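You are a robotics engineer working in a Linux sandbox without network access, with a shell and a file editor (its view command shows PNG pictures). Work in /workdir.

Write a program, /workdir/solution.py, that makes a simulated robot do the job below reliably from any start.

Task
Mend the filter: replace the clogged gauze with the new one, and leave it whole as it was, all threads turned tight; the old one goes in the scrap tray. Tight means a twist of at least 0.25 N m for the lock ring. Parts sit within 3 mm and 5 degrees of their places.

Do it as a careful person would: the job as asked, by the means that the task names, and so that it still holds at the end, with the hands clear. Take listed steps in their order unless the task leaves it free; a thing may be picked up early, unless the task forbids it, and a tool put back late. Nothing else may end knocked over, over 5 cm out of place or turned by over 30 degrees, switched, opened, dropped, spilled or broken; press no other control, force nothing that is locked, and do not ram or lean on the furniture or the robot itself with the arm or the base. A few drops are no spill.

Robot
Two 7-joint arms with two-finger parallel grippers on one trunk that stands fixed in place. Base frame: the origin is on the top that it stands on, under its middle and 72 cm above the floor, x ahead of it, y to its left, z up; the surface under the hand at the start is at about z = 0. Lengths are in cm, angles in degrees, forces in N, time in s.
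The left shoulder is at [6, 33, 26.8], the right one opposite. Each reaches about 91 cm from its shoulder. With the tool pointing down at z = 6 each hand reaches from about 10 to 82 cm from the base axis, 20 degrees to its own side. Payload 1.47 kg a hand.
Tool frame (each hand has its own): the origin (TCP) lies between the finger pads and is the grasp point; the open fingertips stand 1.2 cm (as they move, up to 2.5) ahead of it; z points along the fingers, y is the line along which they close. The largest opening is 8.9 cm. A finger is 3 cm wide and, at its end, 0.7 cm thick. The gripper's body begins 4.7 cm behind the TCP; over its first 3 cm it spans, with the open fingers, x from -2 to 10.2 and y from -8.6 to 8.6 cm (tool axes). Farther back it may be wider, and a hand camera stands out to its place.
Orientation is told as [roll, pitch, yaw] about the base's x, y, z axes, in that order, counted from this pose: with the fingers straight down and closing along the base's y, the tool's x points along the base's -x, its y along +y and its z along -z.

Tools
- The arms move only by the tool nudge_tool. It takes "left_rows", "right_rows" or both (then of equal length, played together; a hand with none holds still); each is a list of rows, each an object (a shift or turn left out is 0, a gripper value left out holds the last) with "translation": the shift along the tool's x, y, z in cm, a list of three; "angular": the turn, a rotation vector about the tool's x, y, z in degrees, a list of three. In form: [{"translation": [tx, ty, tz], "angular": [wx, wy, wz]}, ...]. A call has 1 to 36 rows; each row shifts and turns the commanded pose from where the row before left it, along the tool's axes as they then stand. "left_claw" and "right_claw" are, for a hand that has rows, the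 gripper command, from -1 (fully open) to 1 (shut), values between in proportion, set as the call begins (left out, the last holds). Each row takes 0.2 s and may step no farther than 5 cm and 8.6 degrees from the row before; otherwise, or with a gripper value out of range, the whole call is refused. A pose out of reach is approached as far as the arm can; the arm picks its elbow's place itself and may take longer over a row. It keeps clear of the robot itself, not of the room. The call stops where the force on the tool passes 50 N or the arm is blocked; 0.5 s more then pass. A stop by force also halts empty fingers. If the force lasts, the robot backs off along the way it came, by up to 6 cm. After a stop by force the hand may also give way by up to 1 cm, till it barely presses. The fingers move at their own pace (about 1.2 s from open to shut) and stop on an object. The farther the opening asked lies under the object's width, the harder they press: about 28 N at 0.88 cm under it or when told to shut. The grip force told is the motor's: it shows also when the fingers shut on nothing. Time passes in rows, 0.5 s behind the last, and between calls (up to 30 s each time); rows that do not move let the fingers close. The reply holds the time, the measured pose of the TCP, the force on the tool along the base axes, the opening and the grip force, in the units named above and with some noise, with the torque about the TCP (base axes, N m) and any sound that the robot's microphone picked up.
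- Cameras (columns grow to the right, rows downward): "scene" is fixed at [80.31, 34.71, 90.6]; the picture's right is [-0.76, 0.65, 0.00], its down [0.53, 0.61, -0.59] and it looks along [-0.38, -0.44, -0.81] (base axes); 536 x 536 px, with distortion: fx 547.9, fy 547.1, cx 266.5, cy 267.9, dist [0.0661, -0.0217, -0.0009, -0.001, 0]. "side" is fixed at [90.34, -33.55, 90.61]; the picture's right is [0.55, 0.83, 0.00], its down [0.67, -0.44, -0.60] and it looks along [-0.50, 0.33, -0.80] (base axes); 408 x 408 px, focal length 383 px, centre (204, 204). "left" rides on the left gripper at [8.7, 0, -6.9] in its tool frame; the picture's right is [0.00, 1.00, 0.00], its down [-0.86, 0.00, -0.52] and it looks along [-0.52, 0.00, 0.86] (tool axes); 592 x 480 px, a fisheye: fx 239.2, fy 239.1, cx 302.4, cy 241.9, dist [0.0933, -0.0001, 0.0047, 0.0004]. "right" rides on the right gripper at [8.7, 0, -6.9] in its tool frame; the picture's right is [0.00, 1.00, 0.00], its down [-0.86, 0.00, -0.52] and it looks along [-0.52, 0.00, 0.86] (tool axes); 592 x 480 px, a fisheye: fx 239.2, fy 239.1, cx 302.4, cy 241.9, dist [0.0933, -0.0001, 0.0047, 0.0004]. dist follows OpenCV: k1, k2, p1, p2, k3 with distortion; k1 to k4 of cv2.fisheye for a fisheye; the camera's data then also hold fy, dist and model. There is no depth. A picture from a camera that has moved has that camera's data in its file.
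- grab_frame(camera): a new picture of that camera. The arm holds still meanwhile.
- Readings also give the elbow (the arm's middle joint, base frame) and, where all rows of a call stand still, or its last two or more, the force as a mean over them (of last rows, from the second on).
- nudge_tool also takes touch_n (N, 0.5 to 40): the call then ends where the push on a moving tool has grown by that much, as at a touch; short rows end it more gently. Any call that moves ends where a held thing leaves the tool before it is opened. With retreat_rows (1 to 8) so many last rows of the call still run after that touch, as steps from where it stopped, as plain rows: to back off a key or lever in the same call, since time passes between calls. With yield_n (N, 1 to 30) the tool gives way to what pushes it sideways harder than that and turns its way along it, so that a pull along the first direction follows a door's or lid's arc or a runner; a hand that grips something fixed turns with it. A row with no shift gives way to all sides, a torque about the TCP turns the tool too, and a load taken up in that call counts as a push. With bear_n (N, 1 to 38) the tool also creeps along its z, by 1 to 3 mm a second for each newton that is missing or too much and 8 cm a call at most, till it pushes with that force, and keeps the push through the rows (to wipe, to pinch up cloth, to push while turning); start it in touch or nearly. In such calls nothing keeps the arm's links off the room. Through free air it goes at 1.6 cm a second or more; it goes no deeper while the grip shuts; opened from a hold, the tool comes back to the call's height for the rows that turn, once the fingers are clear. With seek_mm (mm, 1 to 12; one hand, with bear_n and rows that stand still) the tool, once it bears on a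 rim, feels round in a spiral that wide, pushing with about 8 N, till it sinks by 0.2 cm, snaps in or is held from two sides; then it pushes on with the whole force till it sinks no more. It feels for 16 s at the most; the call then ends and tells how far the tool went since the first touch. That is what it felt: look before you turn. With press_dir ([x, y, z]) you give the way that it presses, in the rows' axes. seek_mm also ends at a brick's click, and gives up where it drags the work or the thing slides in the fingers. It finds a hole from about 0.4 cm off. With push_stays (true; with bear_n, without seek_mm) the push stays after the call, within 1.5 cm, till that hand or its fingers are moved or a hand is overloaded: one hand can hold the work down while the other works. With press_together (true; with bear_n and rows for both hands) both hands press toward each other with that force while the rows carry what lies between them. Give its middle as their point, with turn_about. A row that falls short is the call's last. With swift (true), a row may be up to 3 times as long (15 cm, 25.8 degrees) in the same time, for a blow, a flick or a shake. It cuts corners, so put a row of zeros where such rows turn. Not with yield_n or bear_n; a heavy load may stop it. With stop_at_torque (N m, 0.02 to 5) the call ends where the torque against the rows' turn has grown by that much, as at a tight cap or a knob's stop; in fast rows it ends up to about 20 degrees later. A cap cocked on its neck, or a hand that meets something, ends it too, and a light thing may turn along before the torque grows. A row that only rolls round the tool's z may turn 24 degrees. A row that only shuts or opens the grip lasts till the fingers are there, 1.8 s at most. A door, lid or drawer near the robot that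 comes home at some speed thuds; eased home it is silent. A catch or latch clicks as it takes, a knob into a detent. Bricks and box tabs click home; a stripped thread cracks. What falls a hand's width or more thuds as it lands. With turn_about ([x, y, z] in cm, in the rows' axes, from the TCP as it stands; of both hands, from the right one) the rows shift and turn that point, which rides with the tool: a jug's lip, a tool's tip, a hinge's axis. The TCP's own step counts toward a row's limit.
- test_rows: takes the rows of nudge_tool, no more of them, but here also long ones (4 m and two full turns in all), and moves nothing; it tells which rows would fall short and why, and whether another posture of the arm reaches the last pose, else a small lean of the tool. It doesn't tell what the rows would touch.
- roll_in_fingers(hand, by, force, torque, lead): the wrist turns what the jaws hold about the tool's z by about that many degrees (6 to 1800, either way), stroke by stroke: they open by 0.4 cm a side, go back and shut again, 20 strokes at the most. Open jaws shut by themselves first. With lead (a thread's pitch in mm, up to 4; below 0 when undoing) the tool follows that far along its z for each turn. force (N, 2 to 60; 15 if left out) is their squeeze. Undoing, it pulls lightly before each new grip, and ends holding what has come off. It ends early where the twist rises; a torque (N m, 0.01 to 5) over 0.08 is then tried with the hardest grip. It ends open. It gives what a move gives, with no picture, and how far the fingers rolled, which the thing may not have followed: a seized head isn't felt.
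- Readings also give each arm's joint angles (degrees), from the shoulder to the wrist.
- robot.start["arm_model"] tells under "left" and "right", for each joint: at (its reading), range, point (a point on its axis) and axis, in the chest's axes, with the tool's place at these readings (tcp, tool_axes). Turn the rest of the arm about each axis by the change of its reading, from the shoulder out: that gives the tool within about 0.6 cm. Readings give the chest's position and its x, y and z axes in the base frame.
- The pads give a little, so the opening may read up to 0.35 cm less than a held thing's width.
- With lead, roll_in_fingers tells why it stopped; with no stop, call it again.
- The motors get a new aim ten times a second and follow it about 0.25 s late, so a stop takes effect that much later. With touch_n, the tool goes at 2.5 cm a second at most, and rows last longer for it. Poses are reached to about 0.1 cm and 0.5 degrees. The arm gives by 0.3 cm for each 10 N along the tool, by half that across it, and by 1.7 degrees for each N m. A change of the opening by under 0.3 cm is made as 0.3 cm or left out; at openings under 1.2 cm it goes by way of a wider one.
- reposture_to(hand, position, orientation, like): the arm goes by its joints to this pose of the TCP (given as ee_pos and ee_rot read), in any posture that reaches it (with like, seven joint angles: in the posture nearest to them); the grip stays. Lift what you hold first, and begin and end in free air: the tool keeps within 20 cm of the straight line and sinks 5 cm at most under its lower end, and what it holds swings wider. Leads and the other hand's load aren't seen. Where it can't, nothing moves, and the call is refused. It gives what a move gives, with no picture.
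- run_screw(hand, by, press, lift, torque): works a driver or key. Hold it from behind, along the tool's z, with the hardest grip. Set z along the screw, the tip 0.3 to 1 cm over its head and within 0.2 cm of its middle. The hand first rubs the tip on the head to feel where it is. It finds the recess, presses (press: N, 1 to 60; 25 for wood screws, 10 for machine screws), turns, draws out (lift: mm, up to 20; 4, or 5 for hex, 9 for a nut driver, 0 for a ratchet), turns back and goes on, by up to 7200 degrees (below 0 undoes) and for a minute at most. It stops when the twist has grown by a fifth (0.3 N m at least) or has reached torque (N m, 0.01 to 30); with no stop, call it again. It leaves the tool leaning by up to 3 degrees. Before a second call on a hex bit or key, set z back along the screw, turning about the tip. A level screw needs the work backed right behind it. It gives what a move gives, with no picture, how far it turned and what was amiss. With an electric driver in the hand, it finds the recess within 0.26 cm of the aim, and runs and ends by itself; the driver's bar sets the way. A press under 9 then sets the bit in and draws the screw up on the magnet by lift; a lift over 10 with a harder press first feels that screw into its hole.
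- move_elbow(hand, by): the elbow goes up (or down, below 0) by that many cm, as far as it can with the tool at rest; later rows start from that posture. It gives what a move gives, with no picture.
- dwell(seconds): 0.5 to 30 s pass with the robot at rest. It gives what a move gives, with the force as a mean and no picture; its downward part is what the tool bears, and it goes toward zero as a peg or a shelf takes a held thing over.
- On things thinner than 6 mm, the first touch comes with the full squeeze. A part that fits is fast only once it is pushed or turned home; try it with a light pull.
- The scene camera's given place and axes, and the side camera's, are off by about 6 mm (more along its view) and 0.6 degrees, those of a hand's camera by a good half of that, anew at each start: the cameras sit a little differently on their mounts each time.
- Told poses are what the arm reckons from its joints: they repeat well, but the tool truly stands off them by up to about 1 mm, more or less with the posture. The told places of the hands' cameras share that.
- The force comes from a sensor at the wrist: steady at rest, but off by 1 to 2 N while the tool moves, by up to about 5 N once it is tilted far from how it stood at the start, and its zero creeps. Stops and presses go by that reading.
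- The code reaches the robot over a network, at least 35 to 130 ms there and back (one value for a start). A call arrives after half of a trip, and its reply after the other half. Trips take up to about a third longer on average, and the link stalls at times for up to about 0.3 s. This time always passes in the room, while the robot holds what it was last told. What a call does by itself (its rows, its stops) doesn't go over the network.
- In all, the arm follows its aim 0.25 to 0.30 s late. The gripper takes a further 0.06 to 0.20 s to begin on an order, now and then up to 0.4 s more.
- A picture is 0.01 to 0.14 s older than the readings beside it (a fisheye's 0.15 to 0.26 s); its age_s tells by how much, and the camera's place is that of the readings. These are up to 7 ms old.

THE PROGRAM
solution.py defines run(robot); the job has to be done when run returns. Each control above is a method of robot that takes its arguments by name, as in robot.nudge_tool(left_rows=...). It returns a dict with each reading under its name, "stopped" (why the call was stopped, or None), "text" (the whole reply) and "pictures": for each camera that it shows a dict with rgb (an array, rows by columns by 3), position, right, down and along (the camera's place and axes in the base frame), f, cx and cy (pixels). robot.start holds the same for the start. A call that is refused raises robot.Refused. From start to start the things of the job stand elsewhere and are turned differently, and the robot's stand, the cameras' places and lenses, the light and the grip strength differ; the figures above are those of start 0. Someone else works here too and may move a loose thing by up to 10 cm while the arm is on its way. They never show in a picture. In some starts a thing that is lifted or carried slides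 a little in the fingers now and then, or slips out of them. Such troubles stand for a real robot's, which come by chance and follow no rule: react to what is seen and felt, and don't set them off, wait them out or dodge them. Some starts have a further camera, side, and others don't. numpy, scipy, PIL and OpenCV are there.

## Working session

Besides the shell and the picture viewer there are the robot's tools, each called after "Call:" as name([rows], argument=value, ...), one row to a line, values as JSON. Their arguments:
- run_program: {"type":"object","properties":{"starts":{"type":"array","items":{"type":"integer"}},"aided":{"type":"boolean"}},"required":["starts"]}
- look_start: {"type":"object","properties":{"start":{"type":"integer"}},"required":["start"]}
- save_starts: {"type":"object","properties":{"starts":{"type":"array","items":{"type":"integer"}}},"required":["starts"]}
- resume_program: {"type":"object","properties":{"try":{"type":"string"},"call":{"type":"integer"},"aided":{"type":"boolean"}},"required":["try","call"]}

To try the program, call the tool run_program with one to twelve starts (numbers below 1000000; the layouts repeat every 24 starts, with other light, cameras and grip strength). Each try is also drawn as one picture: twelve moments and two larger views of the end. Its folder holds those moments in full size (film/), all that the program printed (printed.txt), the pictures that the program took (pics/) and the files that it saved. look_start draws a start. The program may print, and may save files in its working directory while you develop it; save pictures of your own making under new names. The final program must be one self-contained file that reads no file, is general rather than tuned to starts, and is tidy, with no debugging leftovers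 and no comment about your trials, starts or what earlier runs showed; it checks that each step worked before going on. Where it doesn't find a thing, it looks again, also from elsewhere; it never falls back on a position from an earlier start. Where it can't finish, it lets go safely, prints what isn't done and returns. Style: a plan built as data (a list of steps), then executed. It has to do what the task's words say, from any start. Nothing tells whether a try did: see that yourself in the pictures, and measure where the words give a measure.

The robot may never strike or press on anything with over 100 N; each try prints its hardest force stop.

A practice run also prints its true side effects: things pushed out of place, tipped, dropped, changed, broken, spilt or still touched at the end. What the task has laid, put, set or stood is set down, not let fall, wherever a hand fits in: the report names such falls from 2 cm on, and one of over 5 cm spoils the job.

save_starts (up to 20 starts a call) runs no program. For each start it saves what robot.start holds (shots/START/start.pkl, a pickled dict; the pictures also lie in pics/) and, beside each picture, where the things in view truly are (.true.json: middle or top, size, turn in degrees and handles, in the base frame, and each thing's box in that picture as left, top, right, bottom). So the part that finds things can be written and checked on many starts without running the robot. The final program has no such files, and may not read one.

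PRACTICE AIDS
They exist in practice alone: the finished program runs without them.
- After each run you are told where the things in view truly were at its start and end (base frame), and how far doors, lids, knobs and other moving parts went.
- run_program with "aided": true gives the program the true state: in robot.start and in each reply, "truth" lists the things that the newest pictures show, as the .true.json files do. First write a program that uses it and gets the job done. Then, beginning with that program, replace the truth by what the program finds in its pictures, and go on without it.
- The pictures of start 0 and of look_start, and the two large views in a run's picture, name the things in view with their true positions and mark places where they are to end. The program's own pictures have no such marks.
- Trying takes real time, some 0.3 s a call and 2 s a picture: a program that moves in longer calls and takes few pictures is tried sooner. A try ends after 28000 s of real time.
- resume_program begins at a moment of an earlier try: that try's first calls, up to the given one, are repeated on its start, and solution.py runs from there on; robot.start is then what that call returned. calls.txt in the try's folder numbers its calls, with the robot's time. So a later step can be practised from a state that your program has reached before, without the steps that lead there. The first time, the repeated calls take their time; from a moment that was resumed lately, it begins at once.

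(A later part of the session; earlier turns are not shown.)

```bash
cd /workdir; cat src/1_body.py src/2_room.py
```

```text
"""Replace the clogged gauze of the sludge filter. Lengths are in cm, angles in degrees."""
from collections import namedtuple
from contextlib import suppress
from itertools import chain, cycle, islice

import cv2
import numpy as np
from scipy import ndimage, optimize
from scipy.spatial.transform import Rotation

HANDS = ("left", "right")
TOOL_DOWN = np.diag([-1.0, 1.0, -1.0])
UP = np.array([0.0, 0.0, 1.0])


class Trouble(Exception):
    """A step cannot be done."""


class Slip(Trouble):
    """A held part has left the fingers."""


# ---------------------------------------------------------------- the robot's body

# Capsules (end, end, radius). Links: of the right arm stretched upright, from its shoulder.
LINK_SHAPES = [
    [((0, 0, -25), (0, 0, -13), 4.8), ((-6, 0, -23), (-6, 0, -23), 3.0)],
    [((0, 0, -9), (0, -1.5, 0), 5.2), ((0, 7.2, 0), (0, 7.2, 0), 5.2)],
    [((0, 7.2, 5.5), (0, 7.2, 11), 5.2), ((0, 0, 11), (0, 0, 16), 4.8)],
    [((0, 0, 20), (1, 2, 27), 4.4), ((5.3, 3, 29.3), (5.3, -2, 29.3), 4.6)],
    [((5.3, -6, 29.3), (-2.5, -6, 38), 4.5), ((-2.5, -1.5, 38), (-2.5, 0, 47), 4.5)],
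    [((-2.5, -1, 51), (-2.5, -3.5, 63.5), 3.8)],
    [((-2.5, 1, 63.5), (-10.1, 1, 63.5), 4.2), ((-10.1, 0, 68.5), (-10.1, 0, 68.5), 4.2)],
]
MAST_SHAPE = [((0, 0, 1.5), (0, 0, 1.5), 5.4), ((-9, 0, 8), (5.5, 0, 8), 3.3),
              ((0, 0, 10), (-15.5, 0, 66), 2.2), ((-15.5, 0, 66), (-15.5, 0, 80), 2.2),
              ((-13.5, -3, 82), (-13.5, 3, 82), 4.5)]


def hand_shape(width):
    """The gripper with its camera in the tool frame, at an opening."""
    shape = [((0, 0, -16), (0, 0, -16), 3.9), ((0, -1.8, -12), (0, 1.8, -12), 3.3),
             ((0, -2.4, -7.6), (0, 2.4, -7.6), 3.1), ((-3.4, 0, -10.5), (-3.4, 0, -10.5), 2.6),
             ((8.6, 0, -7.7), (8.6, 0, -7.7), 2.0), ((5.3, 0, -10.3), (5.3, 0, -10.3), 1.3)]
    for side in (-1, 1):
        knuckle, finger = side * (width / 2 + 2.8), side * (width / 2 + 0.4)
        shape += [((0, knuckle, -5.8), (0, knuckle, -5.8), 1.6), ((0, finger, -3), (0, finger, -1.2), 1.5)]
        shape += [((x, finger, 0.6), (x, finger, 1.6), 0.8) for x in (-0.8, 0.8)]
    return shape


def balls_of(capsules):
    """Rows (x, y, z, radius) of balls that fill capsules."""
    rows = []
    for a, b, radius in capsules:
        count = int(np.ceil(np.linalg.norm(np.subtract(b, a)) / (1.3 * radius))) + 1
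        rows += [(*centre, radius) for centre in np.linspace(a, b, count)]
    return np.array(rows, float).reshape(-1, 4)


def turn(axis, degrees):
    """Rotation matrices about a unit axis, one for each angle."""
    angle = np.radians(degrees)[..., None, None]
    cross = np.cross(np.eye(3), axis)
    return np.eye(3) + np.sin(angle) * cross + (1 - np.cos(angle)) * (cross @ cross)


def tipped(azimuth, tilt):
    """The axes of a thing whose top is tipped toward an azimuth."""
    return turn(UP, azimuth) @ turn(np.array([0.0, 1.0, 0.0]), tilt)


def tool_axes(yaw, lean=0.0):
    """The tool's axes with its wrist leaning toward the azimuth yaw (its camera is opposite)."""
    return tipped(yaw, lean) @ TOOL_DOWN


def heading(degrees):
    return np.stack([np.cos(np.radians(degrees)), np.sin(np.radians(degrees))], -1)


def between(values, low, high):
    return (values > low) & (values < high)


def wrapped(degrees):
    return (degrees + 180) % 360 - 180


def at_height(xy, z):
    return np.concatenate([xy, np.full(np.shape(xy)[:-1] + (1,), z, float)], axis=-1)


class Arm:
    """Kinematics and shape of one arm; every method takes a batch of postures."""

    def __init__(self, start, hand):
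        model = start["arm_model"][hand]
        points, axes = np.array(model["point"], float), np.array(model["axis"], float)
        tcp, tool = np.array(model["tcp"], float), np.array(model["tool_axes"], float).T
        axes /= np.linalg.norm(axes, axis=1, keepdims=True)
        for j, reading in enumerate(model["at"]):
            back, pivot = turn(axes[j], -reading), points[j].copy()
            points[j:], axes[j:] = (points[j:] - pivot) @ back.T + pivot, axes[j:] @ back.T
            tcp, tool = back @ (tcp - pivot) + pivot, back @ tool
        chest = np.array(start["chest position"], float)
        self.points, self.axes, self.tcp = points + chest, axes, tcp + chest
        self.tool = Rotation.from_matrix(tool).as_matrix()
        self.low, self.high = np.array(model["range"], float).T
        self.fence = (-180.0, 180.0)  # how far the room lets the first joint turn
        self.mirror = np.sign(axes[0, 2])
        self.link_balls = [balls_of(shape) * (1, self.mirror, 1, 1) + (*self.points[0], 0)
                           for shape in LINK_SHAPES]

    def links(self, q):
        """Rotation and shift of the base and of each link from the upright posture."""
        q = np.atleast_2d(q)
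        rot, shift = np.empty((len(q), 8, 3, 3)), np.zeros((len(q), 8, 3))
        rot[:, 0] = np.eye(3)
        for j, (axis, pivot) in enumerate(zip(self.axes, self.points)):
            rot[:, j + 1] = rot[:, j] @ turn(axis, q[:, j])
            shift[:, j + 1] = shift[:, j] + (rot[:, j] - rot[:, j + 1]) @ pivot
        return rot, shift

    def pose(self, q):
        rot, shift = self.links(q)
        return rot[:, 7] @ self.tcp + shift[:, 7], rot[:, 7] @ self.tool

    def solve(self, q, place, axes, rounds=25):
        """Postures that reach a pose from q by the least joint motion, and which of them do."""
        q = np.array(np.atleast_2d(q), float)
        for _ in range(rounds):
            rot, shift = self.links(q)
            tcp, tool = rot[:, 7] @ self.tcp + shift[:, 7], rot[:, 7] @ self.tool
            twist = Rotation.from_matrix(axes @ tool.transpose(0, 2, 1)).as_rotvec()
            error = np.hstack([place - tcp, 30 * twist])
            size = np.linalg.norm(error, axis=1)
            if size.max() < 0.05:
                break
            spin = np.einsum("njab,jb->nja", rot[:, :7], self.axes)
            lever = tcp[:, None] - np.einsum("njab,jb->nja", rot[:, :7], self.points) - shift[:, :7]
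            jacobian = np.concatenate([np.cross(spin, lever), 30 * spin], axis=2)
            damping = (0.1 + np.minimum(size, 15))[:, None, None] * np.eye(6)
            error *= (15 / np.maximum(size, 15))[:, None]
            step = jacobian @ np.linalg.solve(jacobian.transpose(0, 2, 1) @ jacobian + damping, error[..., None])
            q = np.clip(q + np.degrees(step[..., 0]), self.low, self.high)
        return q, size < 0.2

    def random_postures(self, rng, count):
        """Postures with the elbow up and the tool pointing down."""
        q = rng.uniform((-150, -70, -100, 20, 0, 0, -160), (150, 70, 100, 160, 0, 0, 160), (count, 7))
        down = -self.links(q)[0][:, 4, 2]
        q[:, 4] = self.mirror * np.degrees(np.arctan2(down[:, 1], down[:, 0]))
        q[:, 5] = np.degrees(np.arccos(down[:, 2]))
        return q

    def seeds(self, rng, place, axes):
        """For each pose, a random posture that faces it with the hand rolled as it asks."""
        q = self.random_postures(rng, len(axes))
        now, wanted = (self.pose(q)[0] - self.points[0]), place - self.points[0]
        swing = np.arctan2(wanted[..., 1], wanted[..., 0]) - np.arctan2(now[:, 1], now[:, 0])
        q[:, 0] += self.mirror * np.degrees(swing)
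        roll = self.pose(q)[1].transpose(0, 2, 1) @ axes
        q[:, 6] += self.mirror * np.degrees(np.arctan2(-roll[:, 0, 1], roll[:, 1, 1]))
        return wrapped(q)

    def strain(self, q):
        """How far, in degrees, postures are twisted out of the upright plane through shoulder and tool."""
        out = self.pose(q)[0] - self.points[0]
        aside = q[:, 0] - self.mirror * np.degrees(np.arctan2(out[:, 1], out[:, 0]))
        return np.abs(wrapped(aside)) + np.abs(q[:, 2]) + np.abs(q[:, 4])

    def balls(self, q, hand):
        """Centres, radii and link numbers of the arm's balls; hand holds those of the tool frame."""
        rot, shift = self.links(q)
        groups = self.link_balls + [np.c_[hand[:, :3] @ self.tool.T + self.tcp, hand[:, 3]]]
        centres = [g[:, :3] @ rot[:, j].transpose(0, 2, 1) + shift[:, j, None] for j, g in enumerate(groups)]
        numbers = [np.full(len(g), j) for j, g in enumerate(groups)]
        return np.concatenate(centres, axis=1), np.vstack(groups)[:, 3], np.concatenate(numbers)


def gaps(a, a_radii, b, b_radii):
    """Gaps between two sets of balls."""
    squared = (a * a).sum(-1)[..., None] + (b * b).sum(-1)[..., None, :] - 2 * a @ np.swapaxes(b, -1, -2)
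    return np.sqrt(np.maximum(squared, 0)) - a_radii[:, None] - b_radii


# ---------------------------------------------------------------- the room and ways through it

TABLE_DEPTH = 70.0
LEAFLET_HALF = 21.0
LEAFLET_SECTION = np.array([(-9.7, 0.0), (5.5, 26.5), (9.7, 0.0)])  # front foot, top, back foot
BOARD_HALF = np.array([9.5, 5.0])
TRAY_HALF = np.array([7.0, 5.5])
FOOT_RADIUS = 6.0


def local(points, place):
    """Points in the frame of a place (x, y, turn)."""
    return (points - (place[0], place[1], 0.0)) @ turn(UP, place[2])


def block_distance(points, place, half, height, rounding=0.0):
    """Distance to an upright block on the table, whose outline may be rounded."""
    p = local(points, place)
    outside = np.maximum(np.abs(p[..., :2]) - half, 0)
    flat = np.maximum(np.hypot(outside[..., 0], outside[..., 1]) - rounding, 0)
    return np.hypot(flat, np.maximum(p[..., 2] - height, 0))


def leaflet_distance(points, place):
    p = local(points, place)
    across, inside = np.inf, p[..., 2] > -1
    for a, b in zip(LEAFLET_SECTION, LEAFLET_SECTION[1:]):
        rel, edge = p[..., 1:] - a, b - a
        share = np.clip(rel @ edge / (edge @ edge), 0, 1)
        across = np.minimum(across, np.linalg.norm(rel - share[..., None] * edge, axis=-1))
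        inside &= rel @ (edge[1], -edge[0]) > 0
    return np.hypot(np.where(inside, 0, across), np.maximum(np.abs(p[..., 0]) - LEAFLET_HALF, 0))


class Room:
    """What is known to stand on and around the table."""

    def __init__(self, feet):
        self.feet = np.array(feet)  # x and y of the robot's mast and arms
        self.table = None  # least and greatest x and y
        self.leaflet = None  # x, y, turn
        self.blocks = {}  # name: list of the arguments of block_distance

    def feet_distance(self, points):
        return np.linalg.norm(points[..., None, :2] - self.feet, axis=-1).min(-1) - FOOT_RADIUS

    def things_distance(self, points, ignore=()):
        distance = np.full(points.shape[:-1], np.inf)
        for name, blocks in self.blocks.items():
            if name not in ignore:
                for block in blocks:
                    distance = np.minimum(distance, block_distance(points, *block))
        return distance

    def walls_distance(self, points):
        """Distance to the leaflet, and to the wall along the table's edge behind it."""
        if self.leaflet is None:
            return np.full(points.shape[:-1], np.inf)
        ahead = heading(self.leaflet[2] + 90)[0] > 0
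        back, front = self.table[:, 0]
        wall = front - points[..., 0] if ahead else points[..., 0] - min(back, front - TABLE_DEPTH)
        return np.minimum(leaflet_distance(points, self.leaflet), wall + 1.0)

    def hides(self, eye, points):
        """Which points lie behind the leaflet's face."""
        if self.leaflet is None:
            return np.zeros(points.shape[:-1], bool)
        a, b = local(eye, self.leaflet), local(points, self.leaflet)
        foot, slope = LEAFLET_SECTION[0], LEAFLET_SECTION[1] - LEAFLET_SECTION[0]
        before, after = [(p[..., 1:] - foot) @ (slope[1], -slope[0]) for p in (a, b)]
        hit = a + (b - a) * (before / (before - after + 1e-9))[..., None]
        return ((before * after < 0) & (np.abs(hit[..., 0]) < LEAFLET_HALF + 1)
                & (hit[..., 2] > -1.5) & (hit[..., 2] < LEAFLET_SECTION[1, 1] + 1))


class Space:
    """The postures that are free for one arm while the other stands still.

    near names the things that the hand is meant to come near; without any, it also keeps well over the table."""

    MAST = balls_of(MAST_SHAPE)

    def __init__(self, arm, room, other, hand, near=()):
        self.arm, self.room, self.other, self.hand, self.near = arm, room, other, hand, near

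    def slack(self, q):
        """The room to spare in each posture, beyond a margin for each kind of neighbour."""
        q = np.atleast_2d(q)
        centres, radii, links = self.arm.balls(q, self.hand)
        moving, outer, inner = links > 1, links > 4, links < 3
        c, r = centres[:, moving], radii[moving]
        wrist, wrist_radii = centres[:, outer], radii[outer]
        floor = np.full(len(r), 0.5 if self.near else 4.5)
        floor[-len(self.hand):] -= 9 * bool(self.near) * (self.hand[:, 2] > -4)
        spare = [
            (self.room.walls_distance(c) - r - np.where(links[moving] > 2, 2.0, 1.0)).min(1),
            (self.room.things_distance(c, self.near) - r).min(1) - 0.7,
            (c[..., 2] - r - floor).min(1),
            (gaps(c, r, self.MAST[:, :3], self.MAST[:, 3]).min(2) - np.where(links[moving] > 6, 0.6, 1.2)).min(1),
            gaps(c, r, self.other[:, :3], self.other[:, 3]).min((1, 2)) - 2.6,
            gaps(wrist, wrist_radii, centres[:, inner], radii[inner]).min((1, 2)) - 2.2,
            (np.minimum(q - self.arm.low, self.arm.high - q).min(1) - 4) / 3,
            np.where(between(q[:, 0], *self.arm.fence), np.inf, -9),
            (q[:, 3] - 12) / 3,  # the elbow is not stretched
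            (q[:, 5] - 4) / 3,  # the wrist is not flipped
        ]
        return np.min(spare, axis=0)

    def follow(self, q, poses):
        """Run postures through tool poses as the arm would: the least slack, and the last postures."""
        least = self.slack(q)
        for place, axes in poses:
            q, reached = self.arm.solve(q, place, axes, rounds=8)
            least = np.minimum(least, np.where(reached, self.slack(q), -9))
        return least, q

    def route(self, start, goal, rng, tilt, spare):
        """Postures to pass between two postures with slack to spare and no more than a tilt of the tool, or None."""
        ends = np.array([start, goal])
        at_ends = self.slack(ends) - 0.3
        upright = min(np.cos(np.radians(tilt)), (-self.arm.pose(ends)[1][:, 2, 2]).min() - 0.01)

        def free(a, b):
            q = np.linspace(a, b, int(np.abs(b - a).max() / 3) + 2)
            away = np.abs(q[:, None, :6] - ends[:, :6]).max(2)
            needed = np.minimum((at_ends + 0.06 * away).min(1), spare)
            return (self.slack(q) >= needed).all() and (-self.arm.pose(q)[1][:, 2, 2] >= upright).all()

        if free(start, goal):
            return [goal]
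        samples = self.arm.random_postures(rng, 1200)
        samples = samples[self.slack(samples) > spare]
        trees = [[(start,)], [(goal,)]]
        for count, sample in enumerate(samples):
            grown, other = trees[count % 2], trees[1 - count % 2]
            branch = min(grown, key=lambda b: np.linalg.norm(b[-1][:4] - sample[:4]))
            step = sample - branch[-1]
            node = branch[-1] + step * min(1, rng.uniform(15, 60) / np.abs(step[:4]).max())
            if not free(branch[-1], node):
                continue
            grown.append(branch + (node,))
            mate = min(other, key=lambda b: np.linalg.norm(b[-1][:4] - node[:4]))
            if free(node, mate[-1]):
                path = grown[-1] + mate[::-1]
                return straightened(list(path[::-1] if count % 2 else path), free, rng)[1:]
        return None


def straightened(path, free, rng):
    """Cut the corners of a path where the way is free."""
    for _ in range(25):
        i, j = sorted(rng.choice(len(path) - 1, 2, replace=False))
        a, b = [path[k] + rng.random() * (path[k + 1] - path[k]) for k in (i, j)]
        if free(a, b):
            path = path[:i + 1] + [a, b] + path[j + 1:]
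    short = [path.pop(0)]
    while path:
        far = next((k for k in range(len(path) - 1, 0, -1) if free(short[-1], path[k])), 0)
        short.append(path[far])
        path = path[far + 1:]
    return short
```

```bash
cd /workdir; cat src/3_sight.py
```

```text
# ---------------------------------------------------------------- seeing

# Colours as tests on log(green / red), log(green / blue) and log(green), all less the table's.
COLOURS = {
    "table": lambda a, b, v: (a + b > -0.1) & between(a, -0.08, 0.2) & between(b, -0.12, 0.3) & (v > -1.2),
    "other": lambda a, b, v: ~COLOURS["table"](a, b, v),
    "red": lambda a, b, v: (a < -0.85) & (b < 0.45) & (v > -2.2),
    "blue": lambda a, b, v: (a > 0.25) & (b < -0.45) & (v > -1.6),
    "wood": lambda a, b, v: between(a, -0.5, -0.22) & (b > 0.1) & (v > -1.5),
    "rust": lambda a, b, v: between(a, -0.85, -0.33) & (b > 0) & (v < -0.5),
    "white": lambda a, b, v: between(a, -0.2, -0.03) & between(b, -0.3, -0.08) & (v > -0.1),
    "grey": lambda a, b, v: between(a, -0.2, 0.03) & between(b, -0.35, -0.07) & (v > -0.9),
    "steel": lambda a, b, v: (between(a, -0.18, 0.03) & between(b, -0.35, -0.07) & (v < 0.15)
                              | (v < -1.1) & (np.abs(a) < 0.3) & between(b, -0.4, 0.2)),
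}

# How things look from afar: the score that a match needs, and their slices (see match).
LOOKS = {
    "filter": (0.15, [("red", 16.5, 0, 1.1), ("blue", 8.0, 0, 3.0)]),
    "stand": (0.33, [("wood", 2.8, 0, 2.2), ("wood", 0.6, 0, 2.2)]),
    "tray": (0.4, [("white", 1.5, TRAY_HALF - 0.3, 0)]),
    "new gauze": (0.3, [("steel", z, 0, 1.3) for z in (0.8, 3.0, 5.3)]),
    "clogged gauze": (0.3, [("rust", z, 0, 1.3) for z in (0.8, 3.0, 5.3)]),
    "magnet rod": (0.3, [("red", 5.3, 0, 1.1)]),
    "canister": (0.3, [("blue", 1.2, 0, 3.0), ("steel", 7.6, 0, 2.0)]),
    "flow baffle": (0.3, [("white", 1.5, 0, 1.5)]),
}
FALLEN_LOOKS = {"new gauze": [("grey", 1.5, 0, 1.3)], "clogged gauze": [("rust", 1.5, 0, 1.3)],
                "magnet rod": [("red", 1.3, 0, 1.1)], "canister": [("blue", 3.0, 0, 1.8)],
                "flow baffle": [("white", 1.5, 0, 1.1)]}


def mounted(told, mount):
    """A camera's told place and axes, corrected by a shift and a turn in its own frame."""
    eye, axes = told
    return eye + axes @ mount[:3], axes @ Rotation.from_rotvec(mount[3:], degrees=True).as_matrix()


class View:
    """A picture with its camera; balls are those of the robot, which may hide things."""

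    def __init__(self, picture, balls, mount):
        axes = np.column_stack([picture[k] for k in ("right", "down", "along")])
        self.told = np.array(picture["position"], float), Rotation.from_matrix(axes).as_matrix()
        self.eye, self.axes = mounted(self.told, mount)
        self.focal = np.array([picture["f"], picture.get("fy", picture["f"])], float)
        self.centre = np.array([picture["cx"], picture["cy"]], float)
        self.fisheye = picture.get("model") == "fisheye"
        self.dist = np.r_[picture.get("dist", []), np.zeros(5)]
        self.rgb = np.asarray(picture["rgb"], np.float32)
        self.widest = 1.6 if self.fisheye else np.arctan(0.6 * np.hypot(*self.rgb.shape[:2]) / self.focal[0])
        log = np.log(cv2.GaussianBlur(self.rgb, (0, 0), 0.8) + 6)
        tone = np.dstack([log[..., 1] - log[..., 0], log[..., 1] - log[..., 2], log[..., 1]])
        green = (tone.min(2) > 0) & between(tone[..., 0] + tone[..., 1], 0.2, 0.5) & (tone[..., 2] > 4.2)
        self.tone = tone - (np.median(tone[green], axis=0) if green.sum() > 500 else np.float32((0.11, 0.19, 5.1)))
        self.depth = self.depth_of(balls)
        self.shades = np.log(self.rgb + 25)

    def bent(self, angle):
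        """Distance from the picture's centre, in focal lengths, of a ray at an angle to the axis."""
        k = self.dist
        if self.fisheye:
            return angle * np.polyval([k[3], k[2], k[1], k[0], 1], angle ** 2)
        slope = np.tan(np.minimum(angle, self.widest))
        return slope * np.polyval([k[4], k[1], k[0], 1], slope ** 2)

    def pixels(self, points):
        p = (points - self.eye) @ self.axes
        off = np.hypot(p[..., 0], p[..., 1]) + 1e-9
        scale = self.bent(np.arctan2(off, p[..., 2])) / off
        return (p[..., :2] * scale[..., None] * self.focal + self.centre).astype(np.float32)

    def depth_of(self, balls):
        """How far each fourth pixel sees before it meets the robot; 0 outside a fisheye's circle."""
        rows, columns = np.mgrid[1.5:self.rgb.shape[0]:4, 1.5:self.rgb.shape[1]:4]
        flat = (np.dstack([columns, rows]) - self.centre) / self.focal
        off = np.linalg.norm(flat, axis=2) + 1e-9
        angles = np.linspace(0, self.widest, 200)
        angle = np.interp(off, self.bent(angles), angles)
        rays = np.dstack([flat * (np.sin(angle) / off)[..., None], np.cos(angle)]) @ self.axes.T
        centres = balls[:, :3] - self.eye
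        range2 = (centres ** 2).sum(1)
        apart = range2 > (balls[:, 3] + 1.5) ** 2
        along = rays @ centres[apart].T
        met = (along > 0) & (range2[apart] - along ** 2 < (balls[apart, 3] + 0.4) ** 2)
        depth = np.where(met, along - balls[apart, 3], 1e3).min(2, initial=1e3)
        return np.where(self.fisheye & (off > 1.15), 0, depth).astype(np.float32)

    def sees(self, points):
        """Which points of a grid are in the picture and not behind the robot."""
        depth = cv2.remap(self.depth, (self.pixels(points) - 1.5) / 4, None, cv2.INTER_NEAREST)
        return depth > np.linalg.norm(points - self.eye, axis=-1)

    def shows(self, colour, points):
        """How far the picture has a colour where it shows the points of a grid."""
        mask = COLOURS[colour](*np.moveaxis(self.tone, 2, 0)).astype(np.float32)
        return cv2.remap(mask, self.pixels(points), None, cv2.INTER_LINEAR)

    def edge_strength(self, points, tangents, blur):
        """How clearly the picture has an edge along the tangent at each point of a grid, up to 1."""
        at = self.pixels(points)
        along = self.pixels(points + 0.05 * tangents) - at
        along *= blur / (np.linalg.norm(along, axis=-1, keepdims=True) + 1e-9)
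        shades = cv2.GaussianBlur(self.shades, (0, 0), 0.8 * blur)
        strengths = []
        for way in (along[..., ::-1] * np.float32((1, -1)), along):
            before, after = [cv2.remap(shades, at + side * way, None, cv2.INTER_CUBIC) for side in (-1, 1)]
            change = np.linalg.norm(after - before, axis=-1)
            strengths.append(change / (change + 0.2))
        return strengths[0] - strengths[1]


def grid(low, high, step, z=0.0):
    x, y = np.meshgrid(np.arange(low[0], high[0], step), np.arange(low[1], high[1], step), indexing="ij")
    return np.dstack([x, y, np.full_like(x, z)])


def share_of(view, colour, place, half, z):
    """How much of a level rectangle at a place (x, y, turn) shows a colour."""
    points = grid(np.negative(half), half, 0.5, z) @ turn(UP, place[2]).T + (place[0], place[1], 0)
    return (view.shows(colour, points) * view.sees(points)).mean()


def find_table(views):
    """The least and greatest x and y of the green top that the robot stands on."""
    points = grid((-80.0, -120.0), (110.0, 120.0), 1.0)
    votes = [(v.shows("table", points) > 0.5, v.sees(points) & (np.linalg.norm(points - v.eye, axis=2) < 2 * v.eye[2]))
             for v in views]
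    green = sum(g & s for g, s in votes) > 0.3 * sum(s for _, s in votes)
    labels, _ = ndimage.label(ndimage.binary_opening(green, np.ones((3, 3))))
    sizes = np.bincount(labels[np.linalg.norm(points, axis=2) < 45], minlength=labels.max() + 1)
    sizes[0] = 0
    top = points[sizes[labels] > 0.1 * sizes.max()][:, :2]
    return np.percentile(top, (0.3, 99.7), axis=0)


def find_leaflet(views, table):
    """The leaflet's place (x, y, turn) whose outline best covers what hides the table, or None."""
    points = grid(table[0], table[1], 1.0)
    green = [v.shows("table", points) * v.sees(points) for v in views]
    evidence = [(v.sees(points) - 2.5 * g).astype(np.float32) for v, g in zip(views, green)]
    corners = np.array([(x, *yz) for x in (-LEAFLET_HALF, LEAFLET_HALF) for yz in LEAFLET_SECTION])

    def fit(place):
        solid, total = corners @ turn(UP, place[2]).T + (place[0], place[1], 0), 0.0
        for view, weights in zip(views, evidence):
            stretch = view.eye[2] / np.maximum(view.eye[2] - solid[:, 2:], 2)
            cast = (view.eye + (solid - view.eye) * stretch)[:, :2] - table[0]
            outline = cv2.convexHull(np.round(cast[:, ::-1] * 16).astype(np.int32))
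            total += weights[cv2.fillConvexPoly(np.zeros(weights.shape, np.uint8), outline, 1, shift=4) > 0].sum()
        return total

    bare, tries = np.max(green, axis=0), []
    for angle in np.arange(0.0, 180.0, 12.0):
        foot = block_distance(grid((-24.0, -24.0), (25.0, 25.0), 1.0), (0, 0, angle), (LEAFLET_HALF, 9.0), 1) == 0
        share = cv2.filter2D(np.pad(bare, 24, constant_values=1), -1, foot / foot.sum())[24:-24, 24:-24]
        tries += [(x, y, angle + flip) for x, y, _ in points[::3, ::3][share[::3, ::3] < 0.2] for flip in (0, 180)]
    if not tries:
        return None
    fits = []
    for place in sorted(tries, key=fit)[-6:]:
        simplex = np.vstack([place, place + np.diag([2.0, 2.0, 6.0])])
        fits.append(optimize.minimize(lambda p: -fit(p), place, method="Nelder-Mead",
                                      options={"initial_simplex": simplex, "xatol": 0.1, "fatol": 2}))
    best = min(fits, key=lambda f: f.fun)
    return best.x if -best.fun > 700 else None


def match(views, room, points, step, slices, angle=0.0):
    """For each grid point, how well the views show a thing there, up to 1.

    A slice is (colour, height, half sizes, rounding): a level outline that has the colour inside
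    and lacks it in a band around."""
    offsets = grid((-12.0, -12.0), (12.01, 12.01), step)
    total, weight = 0.0, 0.0
    for view in views:
        score, known = 0.0, 1.0
        for colour, z, half, rounding in slices:
            apart = block_distance(offsets, (0, 0, angle), half, 1, rounding)
            inner, band = [k / k.sum() for k in (apart == 0, between(apart, 0.6, 2.0))]
            level = points + z * UP
            seen = (view.sees(level) & ~room.hides(view.eye, level)).astype(np.float32)
            shown = view.shows(colour, level) * seen
            share = cv2.filter2D(seen, -1, inner)
            score += (cv2.filter2D(shown, -1, inner) / np.maximum(share, 0.3) - cv2.filter2D(shown, -1, band))
            known *= share
        trust = known * np.minimum(1, view.focal[0] / np.linalg.norm(points - view.eye, axis=2) / 6)
        total, weight = total + trust * score / len(slices), weight + trust
    return total / (weight + 0.3)


def find_thing(views, room, name, low, high, doubted=(), lost=False):
    """The best match (x, y, turn) in an area where nothing else is known to stand, or None.

    A match at a doubted spot gives way to others; a lost part may have fallen over."""
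    needed, slices = LOOKS[name]
    size = max(np.min(half) + rounding for _, _, half, rounding in slices)
    step, angles = (0.5, [0.0]) if size < 4 else (1.0, np.arange(0.0, 180.0, 10.0))
    points = grid(np.maximum(low, room.table[0] + 3), np.minimum(high, room.table[1] - 3), step)
    if not points.size:
        return None
    vacant = ((room.things_distance(points, (name,)) > 1) & (room.walls_distance(points) > 1)
              & (room.feet_distance(points) > size))
    scores = np.array([match(views, room, points, step, slices, angle) for angle in angles])
    if lost:
        scores = np.maximum(scores, match(views, room, points, step, FALLEN_LOOKS[name]))
    good = vacant & (scores > needed)
    if not good.any():
        return None
    scores -= sum(0.3 * (np.linalg.norm(points[..., :2] - xy, axis=2) < 3) for xy in doubted)
    angle, *cell = np.argwhere(good)[scores[good].argmax()]
    return np.r_[points[tuple(cell)][:2], angles[angle]]


def find_board_turn(views, room, xy):
    """How the board under the filter at a spot is turned."""
    points, slices = grid(xy - 13, xy + 13.5, 1.0), [("other", 1.2, BOARD_HALF - 0.3, 0)]
    return max(np.arange(0.0, 180.0, 5.0), key=lambda angle: match(views, room, points, 1.0, slices, angle)[13, 13])


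def fit_mount(sightings):
    """The camera mount under which (view, point) pairs of one spot agree best, and the spots that they give."""
    def spots(mount):
        found = []
        for view, point in sightings:
            eye, axes = mounted(view.told, mount)
            ray = axes @ view.axes.T @ (point - view.eye)
            found.append((eye + ray * (point[2] - eye[2]) / ray[2])[:2])
        return np.array(found)

    def misfit(mount):
        found = spots(mount)
        return np.r_[(found - found.mean(0)).ravel() / 0.04, mount / (0.25, 0.25, 0.45, 0.35, 0.35, 0.35)]

    mount = optimize.least_squares(misfit, np.zeros(6)).x
    return mount, spots(mount)


# Round things as cylinders (radius, top, bottom), from the middle of their top; a hole's rim has no length.
SHAPES = {
    "knob": [(1.06, 0, -1.75)],
    "canister": [(0.56, 0, 0), (2.13, -0.1, -6.6)],
    "baffle": [(1.02, 0, 0), (1.51, 0, -1.05)],
    "gauze": [(1.17, 0, 0), (1.42, 0, -5.6)],
    "stand": [(0.6, 0, 0), (2.4, 0, -3.0)],
}

# Parts on the bare table: for each tilt that one can rest at, the height of its middle and its cylinders
# from there. The lock ring slides along the canister.
RESTS = {
    "knob": {tilt: (z, [(1.15, 3.05, 1.35), (0.45, 1.35, -3.05)]) for tilt, z in ((0, 3.05), (81, 1.0))},
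    "gauze": {tilt: (z, [(1.17, 2.9, 2.9), (1.42, 2.9, -2.9), (1.17, -2.9, -2.9)]) for tilt, z in ((0, 2.9), (90, 1.45))},
    "baffle": {0: (0.9, [(1.02, 0.9, 0.9), (1.53, 0.9, -0.15)]),
               90: (1.56, [(1.02, 0.9, 0.9), (1.55, 0.9, -0.15), (1.1, -0.15, -0.9)]),
               180: (0.9, [(0.85, -0.9, -0.9), (1.53, 0.9, -0.15)])},
    "canister": {tilt: (z, [(0.56, 3.9, 3.9), (2.14, 3.9, -3.6), (2.48, -3.6, -3.9), (2.93, ring, ring - 2.3)])
                 for tilt, z, ring in ((0, 3.9, -1.6), (97, 2.65, -2.7), (98, 2.7, -2.0), (99, 2.75, -1.3),
                                       (101, 2.8, -0.6), (90, 2.9, 0.1), (86, 2.8, 0.8))},
}
Rest = namedtuple("Rest", "fit middle azimuth tilt")


def outline(shape, eye):
    """Points and tangents of the edges of a shape that an eye sees, all in the shape's frame."""
    facing, distance = np.degrees(np.arctan2(eye[1], eye[0])), np.hypot(eye[0], eye[1])
    edges = []
    for radius, top, bottom in shape:
        half = np.degrees(np.arccos(min(radius / distance, 1)))
        edges += [(angle, radius, top, 1) for angle in np.arange(0, 360, 6)]
        if bottom < top:
            shown = half if eye[2] > bottom else 180
            edges += [(facing + angle, radius, bottom, 1) for angle in np.arange(-shown, shown, 9)]
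        if half > 0:
            edges += [(facing + side * half, radius, z, 0) for side in (-1, 1) for z in np.arange(bottom, top, 0.3)]
    angle, radius, z, rim = np.array(edges, float).T
    points = np.c_[radius[:, None] * heading(angle), z]
    tangents = np.c_[rim[:, None] * heading(angle + 90), 1 - rim]
    rays = points + np.linspace(0.01, 0.6, 60)[:, None, None] * (eye - points)
    hidden = sum(between(rays[..., 2], bottom, top) & (np.hypot(rays[..., 0], rays[..., 1]) < radius - 0.02)
                 for radius, top, bottom in shape).any(0)
    return points[~hidden], tangents[~hidden]


def best_shift(views, solid, place, axes, span, step, blur):
    """The level shift of a solid that fits some views best: that fit, up to 1, and its place."""
    places, fits = place + grid((-span, -span), (span + 1e-6, span + 1e-6), step).reshape(-1, 3), 0.0
    for view in views:
        points, tangents = outline(solid, (view.eye - place) @ axes)
        fits += view.edge_strength(places[:, None] + points @ axes.T, tangents @ axes.T, blur).mean(1) / len(views)
    return fits.max(), places[fits.argmax()]


def fit_upright(view, shape, top, reach):
    """How well an upright shape near a place fits a view, and where the middle of its top is then."""
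    for span, step, blur in ((reach, 0.12, 1.6), (0.36, 0.06, 1.0), (0.1, 0.02, 0.8)):
        fit, top = best_shift([view], SHAPES[shape], top, np.eye(3), span, step, blur)
    return fit, top


def fit_rest(views, shape, xy, tilt):
    """The best fit of a part that rests on the table near a spot at a tilt, which may point any way."""
    z, solid = RESTS[shape][tilt]
    middle, azimuth = at_height(xy, z), 0.0
    for span, step, blur, swings in ((4.5, 0.3, 3.0, range(0, 360, 10)), (0.48, 0.12, 1.6, range(-9, 10, 3)),
                                     (0.16, 0.04, 1.0, range(-2, 3))):
        fits = {azimuth + swing: best_shift(views, solid, middle, tipped(azimuth + swing, tilt), span, step, blur)
                for swing in (swings if tilt % 180 else [0])}
        azimuth, (_, middle) = max(fits.items(), key=lambda item: item[1][0])
    fit = np.mean([best_shift([view], solid, middle, tipped(azimuth, tilt), 0.24, 0.04, 1.0)[0] for view in views])
    return Rest(fit, middle, azimuth, tilt)
```

```bash
cd /workdir; cat src/4_drive.py
```

```text
# ---------------------------------------------------------------- moving

# script gives, for an array of options, the tool's poses from the work backward to where it begins;
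# shape is the hand's meanwhile, near names what it is meant to come near, liking favours options,
# needed is the least slack that will do.
Work = namedtuple("Work", "hand script options shape near liking needed", defaults=((), 0.0, -0.7))
Stance = namedtuple("Stance", "score slack option posture")
YAWS = np.arange(-180.0, 180.0, 15.0)


def other_hand(hand):
    return HANDS[1 - HANDS.index(hand)]


class Driver:
    """The robot, with its last readings, its commanded poses and what it knows of the room."""

    def __init__(self, robot):
        self.robot, self.reply, self.rng = robot, robot.start, np.random.default_rng(0)
        self.arms = {hand: Arm(robot.start, hand) for hand in HANDS}
        self.room = Room([(0.0, 0.0)] + [arm.points[0, :2] for arm in self.arms.values()])
        self.aim = {hand: self.pose(hand) for hand in HANDS}
        self.load = {hand: [] for hand in HANDS}  # capsules of what each hand holds
        self.eyes, self.mounts = {}, {}  # each hand camera's told place in the tool frame, and how it is off
        self.homes, self.parked = {}, set()
        self.troubles = 0  # with this step; after one, chance has a say among stances that are nearly as good

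    def read(self, hand, name):
        return np.array(self.reply[f"{hand}_{name}"], float)

    def posture(self, hand):
        return self.read(hand, "joint angles")

    def pose(self, hand):
        rotation = Rotation.from_euler("xyz", self.read(hand, "ee_rot"), degrees=True)
        return self.read(hand, "ee_pos"), rotation.as_matrix() @ TOOL_DOWN

    def hand_balls(self, hand):
        return balls_of(hand_shape(self.read(hand, "width")) + self.load[hand])

    def balls(self, hand, posture=None):
        centres, radii, _ = self.arms[hand].balls(self.posture(hand) if posture is None else posture,
                                                  self.hand_balls(hand))
        return np.c_[centres[0], radii]

    def look(self, camera):
        self.rest()
        return self.view(camera, self.robot.grab_frame(camera=camera)["pictures"][camera])

    def view(self, camera, picture):
        if camera in HANDS:
            place, axes = self.pose(camera)
            eye = self.eyes.setdefault(camera, (picture["position"] - place) @ axes)
            picture = {**picture, "position": place + axes @ eye}
        balls = np.vstack([Space.MAST] + [self.balls(hand) for hand in HANDS])
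        return View(picture, balls, self.mounts.get(camera, np.zeros(6)))

    def hear(self, reply):
        """Take the readings of a reply; returns why the call was stopped, if it was."""
        self.reply = reply
        for hand in HANDS:
            if self.load[hand] and self.read(hand, "finger_force") < 4:
                self.load[hand], self.aim[hand] = [], self.pose(hand)
                raise Slip(f"the part has slipped from the {hand} hand")
        return reply["stopped"]

    def rest(self):
        self.hear(self.robot.dwell(seconds=0.5))

    def nudge(self, hand, rows, **options):
        return self.hear(self.robot.nudge_tool(**{f"{hand}_rows": rows}, **options))

    def grip(self, hand, width):
        """Drive the fingers to an opening; returns the opening that they reach."""
        self.nudge(hand, [{}, {}], **{f"{hand}_claw": float(np.clip(1 - width / 4.45, -1, 1))})
        return self.read(hand, "width")

    def release(self, hand, width):
        self.load[hand] = []
        self.grip(hand, width)

    def glide(self, hand, poses, **options):
        """Go through poses, one in each row; returns why it stopped short."""
        rows = [{"translation": ((b - a) @ axes).tolist(),
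                 "angular": Rotation.from_matrix(axes.T @ then).as_rotvec(degrees=True).tolist()}
                for (a, axes), (b, then) in zip([self.aim[hand]] + poses, poses)]
        self.aim[hand] = poses[-1]
        for first in range(0, len(rows), 36):
            stopped = self.nudge(hand, rows[first:first + 36], **options)
            if stopped:
                self.aim[hand] = self.pose(hand)
                return stopped
        return None

    def move(self, hand, place, axes, step=3.0, turn_step=8.0, **options):
        """Go straight to a pose, in rows of at most step and turn_step; returns why it stopped short."""
        start, now = self.aim[hand]
        twist = Rotation.from_matrix(now.T @ axes).as_rotvec(degrees=True)
        count = int(max(np.linalg.norm(place - start) / step, np.linalg.norm(twist) / turn_step)) + 1
        poses = [(start + share * (place - start), now @ Rotation.from_rotvec(share * twist, degrees=True).as_matrix())
                 for share in np.linspace(0, 1, count + 1)[1:]]
        return self.glide(hand, poses, **options)

    def settle(self, hand, place, axes, within=0.05):
        """Go to a pose in free air and take out what is left of the error."""
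        for _ in range(5):
            stopped = self.move(hand, place, axes)
            self.rest()
            self.aim[hand] = at, now = self.pose(hand)
            if stopped or np.abs(at - place).max() < within and np.abs(now - axes).max() < 0.012:
                break
        if np.linalg.norm(at - place) > 0.5:
            raise Trouble(f"the {hand} hand does not get to {place.round(1)}")

    def roll(self, hand, yaw, **options):
        """Turn a tool that points down by an angle about the upright; returns why it stopped short."""
        count = int(abs(yaw) / 12) + 1
        stopped = self.nudge(hand, [{"angular": [0, 0, -yaw / count]}] * count, **options)
        self.aim[hand] = self.pose(hand)
        return stopped

    def fence_in(self):
        """Find how far each shoulder can turn before it meets the leaflet."""
        for hand, arm in self.arms.items():
            now, swings = self.posture(hand)[0], np.arange(-180.0, 181.0, 2.0)
            centres, radii, links = arm.balls(np.outer(swings, np.eye(7)[0]), self.hand_balls(hand))
            clearance = (self.room.walls_distance(centres) - radii)[:, links == 1].min(1)
            blocked = swings[clearance < min(1.0, np.interp(now, swings, clearance) - 0.3)]
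            arm.fence = blocked[blocked < now].max(initial=-180), blocked[blocked > now].min(initial=180)

    def choose_homes(self, xy):
        """Choose the postures to rest in: the hands high up, turned outward and away from the work at a spot."""
        q = np.array([(first, 15, third, 100, 0, 65, 0)
                      for first in range(-160, 110, 10) for third in range(-135, 91, 15)], float)
        for hand, arm in self.arms.items():
            shape = balls_of(hand_shape(8.9))
            centres, radii, _ = arm.balls(q, shape)
            away = (np.linalg.norm(centres[..., :2] - xy, axis=2) - radii).min(1)
            slack = Space(arm, self.room, Space.MAST, shape).slack(q)
            awkward = np.abs(q[:, 0] + q[:, 2] + 80) / 30 + np.abs(q[:, 2]) / 100
            self.homes[hand] = q[np.argmax(np.minimum(slack, 4) + np.minimum(away, 11) - awkward)]

    def park(self, hand):
        if hand not in self.parked:
            if not self.travel(hand, self.homes[hand]):
                raise Trouble(f"the {hand} arm finds no way aside")
            self.parked.add(hand)

    def space(self, work):
        idle = other_hand(work.hand)
        return Space(self.arms[work.hand], self.room, self.balls(idle, self.homes[idle]), balls_of(work.shape), work.near)

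    def stance(self, work, seed=0):
        """The option and the posture to begin in that give most room for a work with least strain."""
        arm, space, repeats = self.arms[work.hand], self.space(work), 300 // len(work.options) + 4
        options = np.concatenate([work.options] * repeats)
        liking = np.tile(work.liking + (self.troubles > 0) * self.rng.random(len(work.options)), repeats)
        poses = [(np.broadcast_to(place, (len(options), 3)), axes) for place, axes in work.script(options)]
        first, reached = arm.solve(arm.seeds(np.random.default_rng(seed), *poses[0]), *poses[0])
        slack = np.where(reached, space.slack(first), -9)
        kept = np.argsort(-slack)[:max(np.sum(slack > work.needed - 0.3), 1)]
        least, q = space.follow(first[kept], [(place[kept], axes[kept]) for place, axes in poses[1:]])
        least = np.minimum(least, slack[kept])
        effort = np.abs(q - self.posture(work.hand)) @ (1, 1, 1, 1, 1, 1, 0.4)
        score = (np.minimum(least, 2.5) + 2 * np.minimum(least - 0.5, 0) + liking[kept]
                 - 0.001 * effort - 0.005 * arm.strain(q))
        best = score.argmax()
        return Stance(score[best], least[best], options[kept[best]], q[best])

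    def slack_ahead(self, work, option):
        """The least room for a work from the posture that the arm is in."""
        poses = work.script(np.array([option]))[::-1]
        return self.space(work).follow(self.posture(work.hand)[None], poses)[0][0]

    def take(self, work):
        """Bring a hand to where a work begins, with the other one parked; returns the option chosen, or None."""
        self.park(other_hand(work.hand))
        for _ in range(2):
            for seed in (0, *self.rng.integers(1, 10 ** 6, 2)):
                stance = self.stance(work, seed)
                if (stance.slack > work.needed and self.travel(work.hand, stance.posture)
                        and self.slack_ahead(work, stance.option) > min(stance.slack, 0.5) - 0.6):
                    return stance.option
        return None

    def travel(self, hand, goal):
        """Go through free air to the tool pose of a posture; tells whether the arm got there."""
        arm = self.arms[hand]
        self.parked.discard(hand)
        for spare in (1.5, 1.5, 0.8, 0.3):
            space = Space(arm, self.room, self.balls(other_hand(hand)), self.hand_balls(hand))
            way = space.route(self.posture(hand), goal, self.rng, 40 if self.load[hand] else 60, spare)
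            if way is not None:
                all(self.swing(hand, posture) for posture in way)
            place, axes = arm.pose(goal)
            if np.abs(self.pose(hand)[0] - place).max() < 1 and np.abs(self.pose(hand)[1] - axes).max() < 0.05:
                return True
        return False

    def swing(self, hand, goal):
        """Go straight by the joints, in short swings; tells whether the arm kept to that way."""
        arm, start = self.arms[hand], self.posture(hand)
        for q in np.linspace(start, goal, int(np.abs(goal - start)[:6].max() / 45) + 2)[1:]:
            place, axes = arm.pose(q)
            angles = Rotation.from_matrix(axes[0] @ TOOL_DOWN).as_euler("xyz", degrees=True)
            try:
                stopped = self.hear(self.robot.reposture_to(hand=hand, position=place[0].tolist(),
                                                            orientation=angles.tolist(), like=q.tolist()))
            except self.robot.Refused:
                return False
            self.aim[hand] = self.pose(hand)
            if stopped or np.abs(self.balls(hand) - self.balls(hand, q)).max() > 6:
                return False
        return True
```

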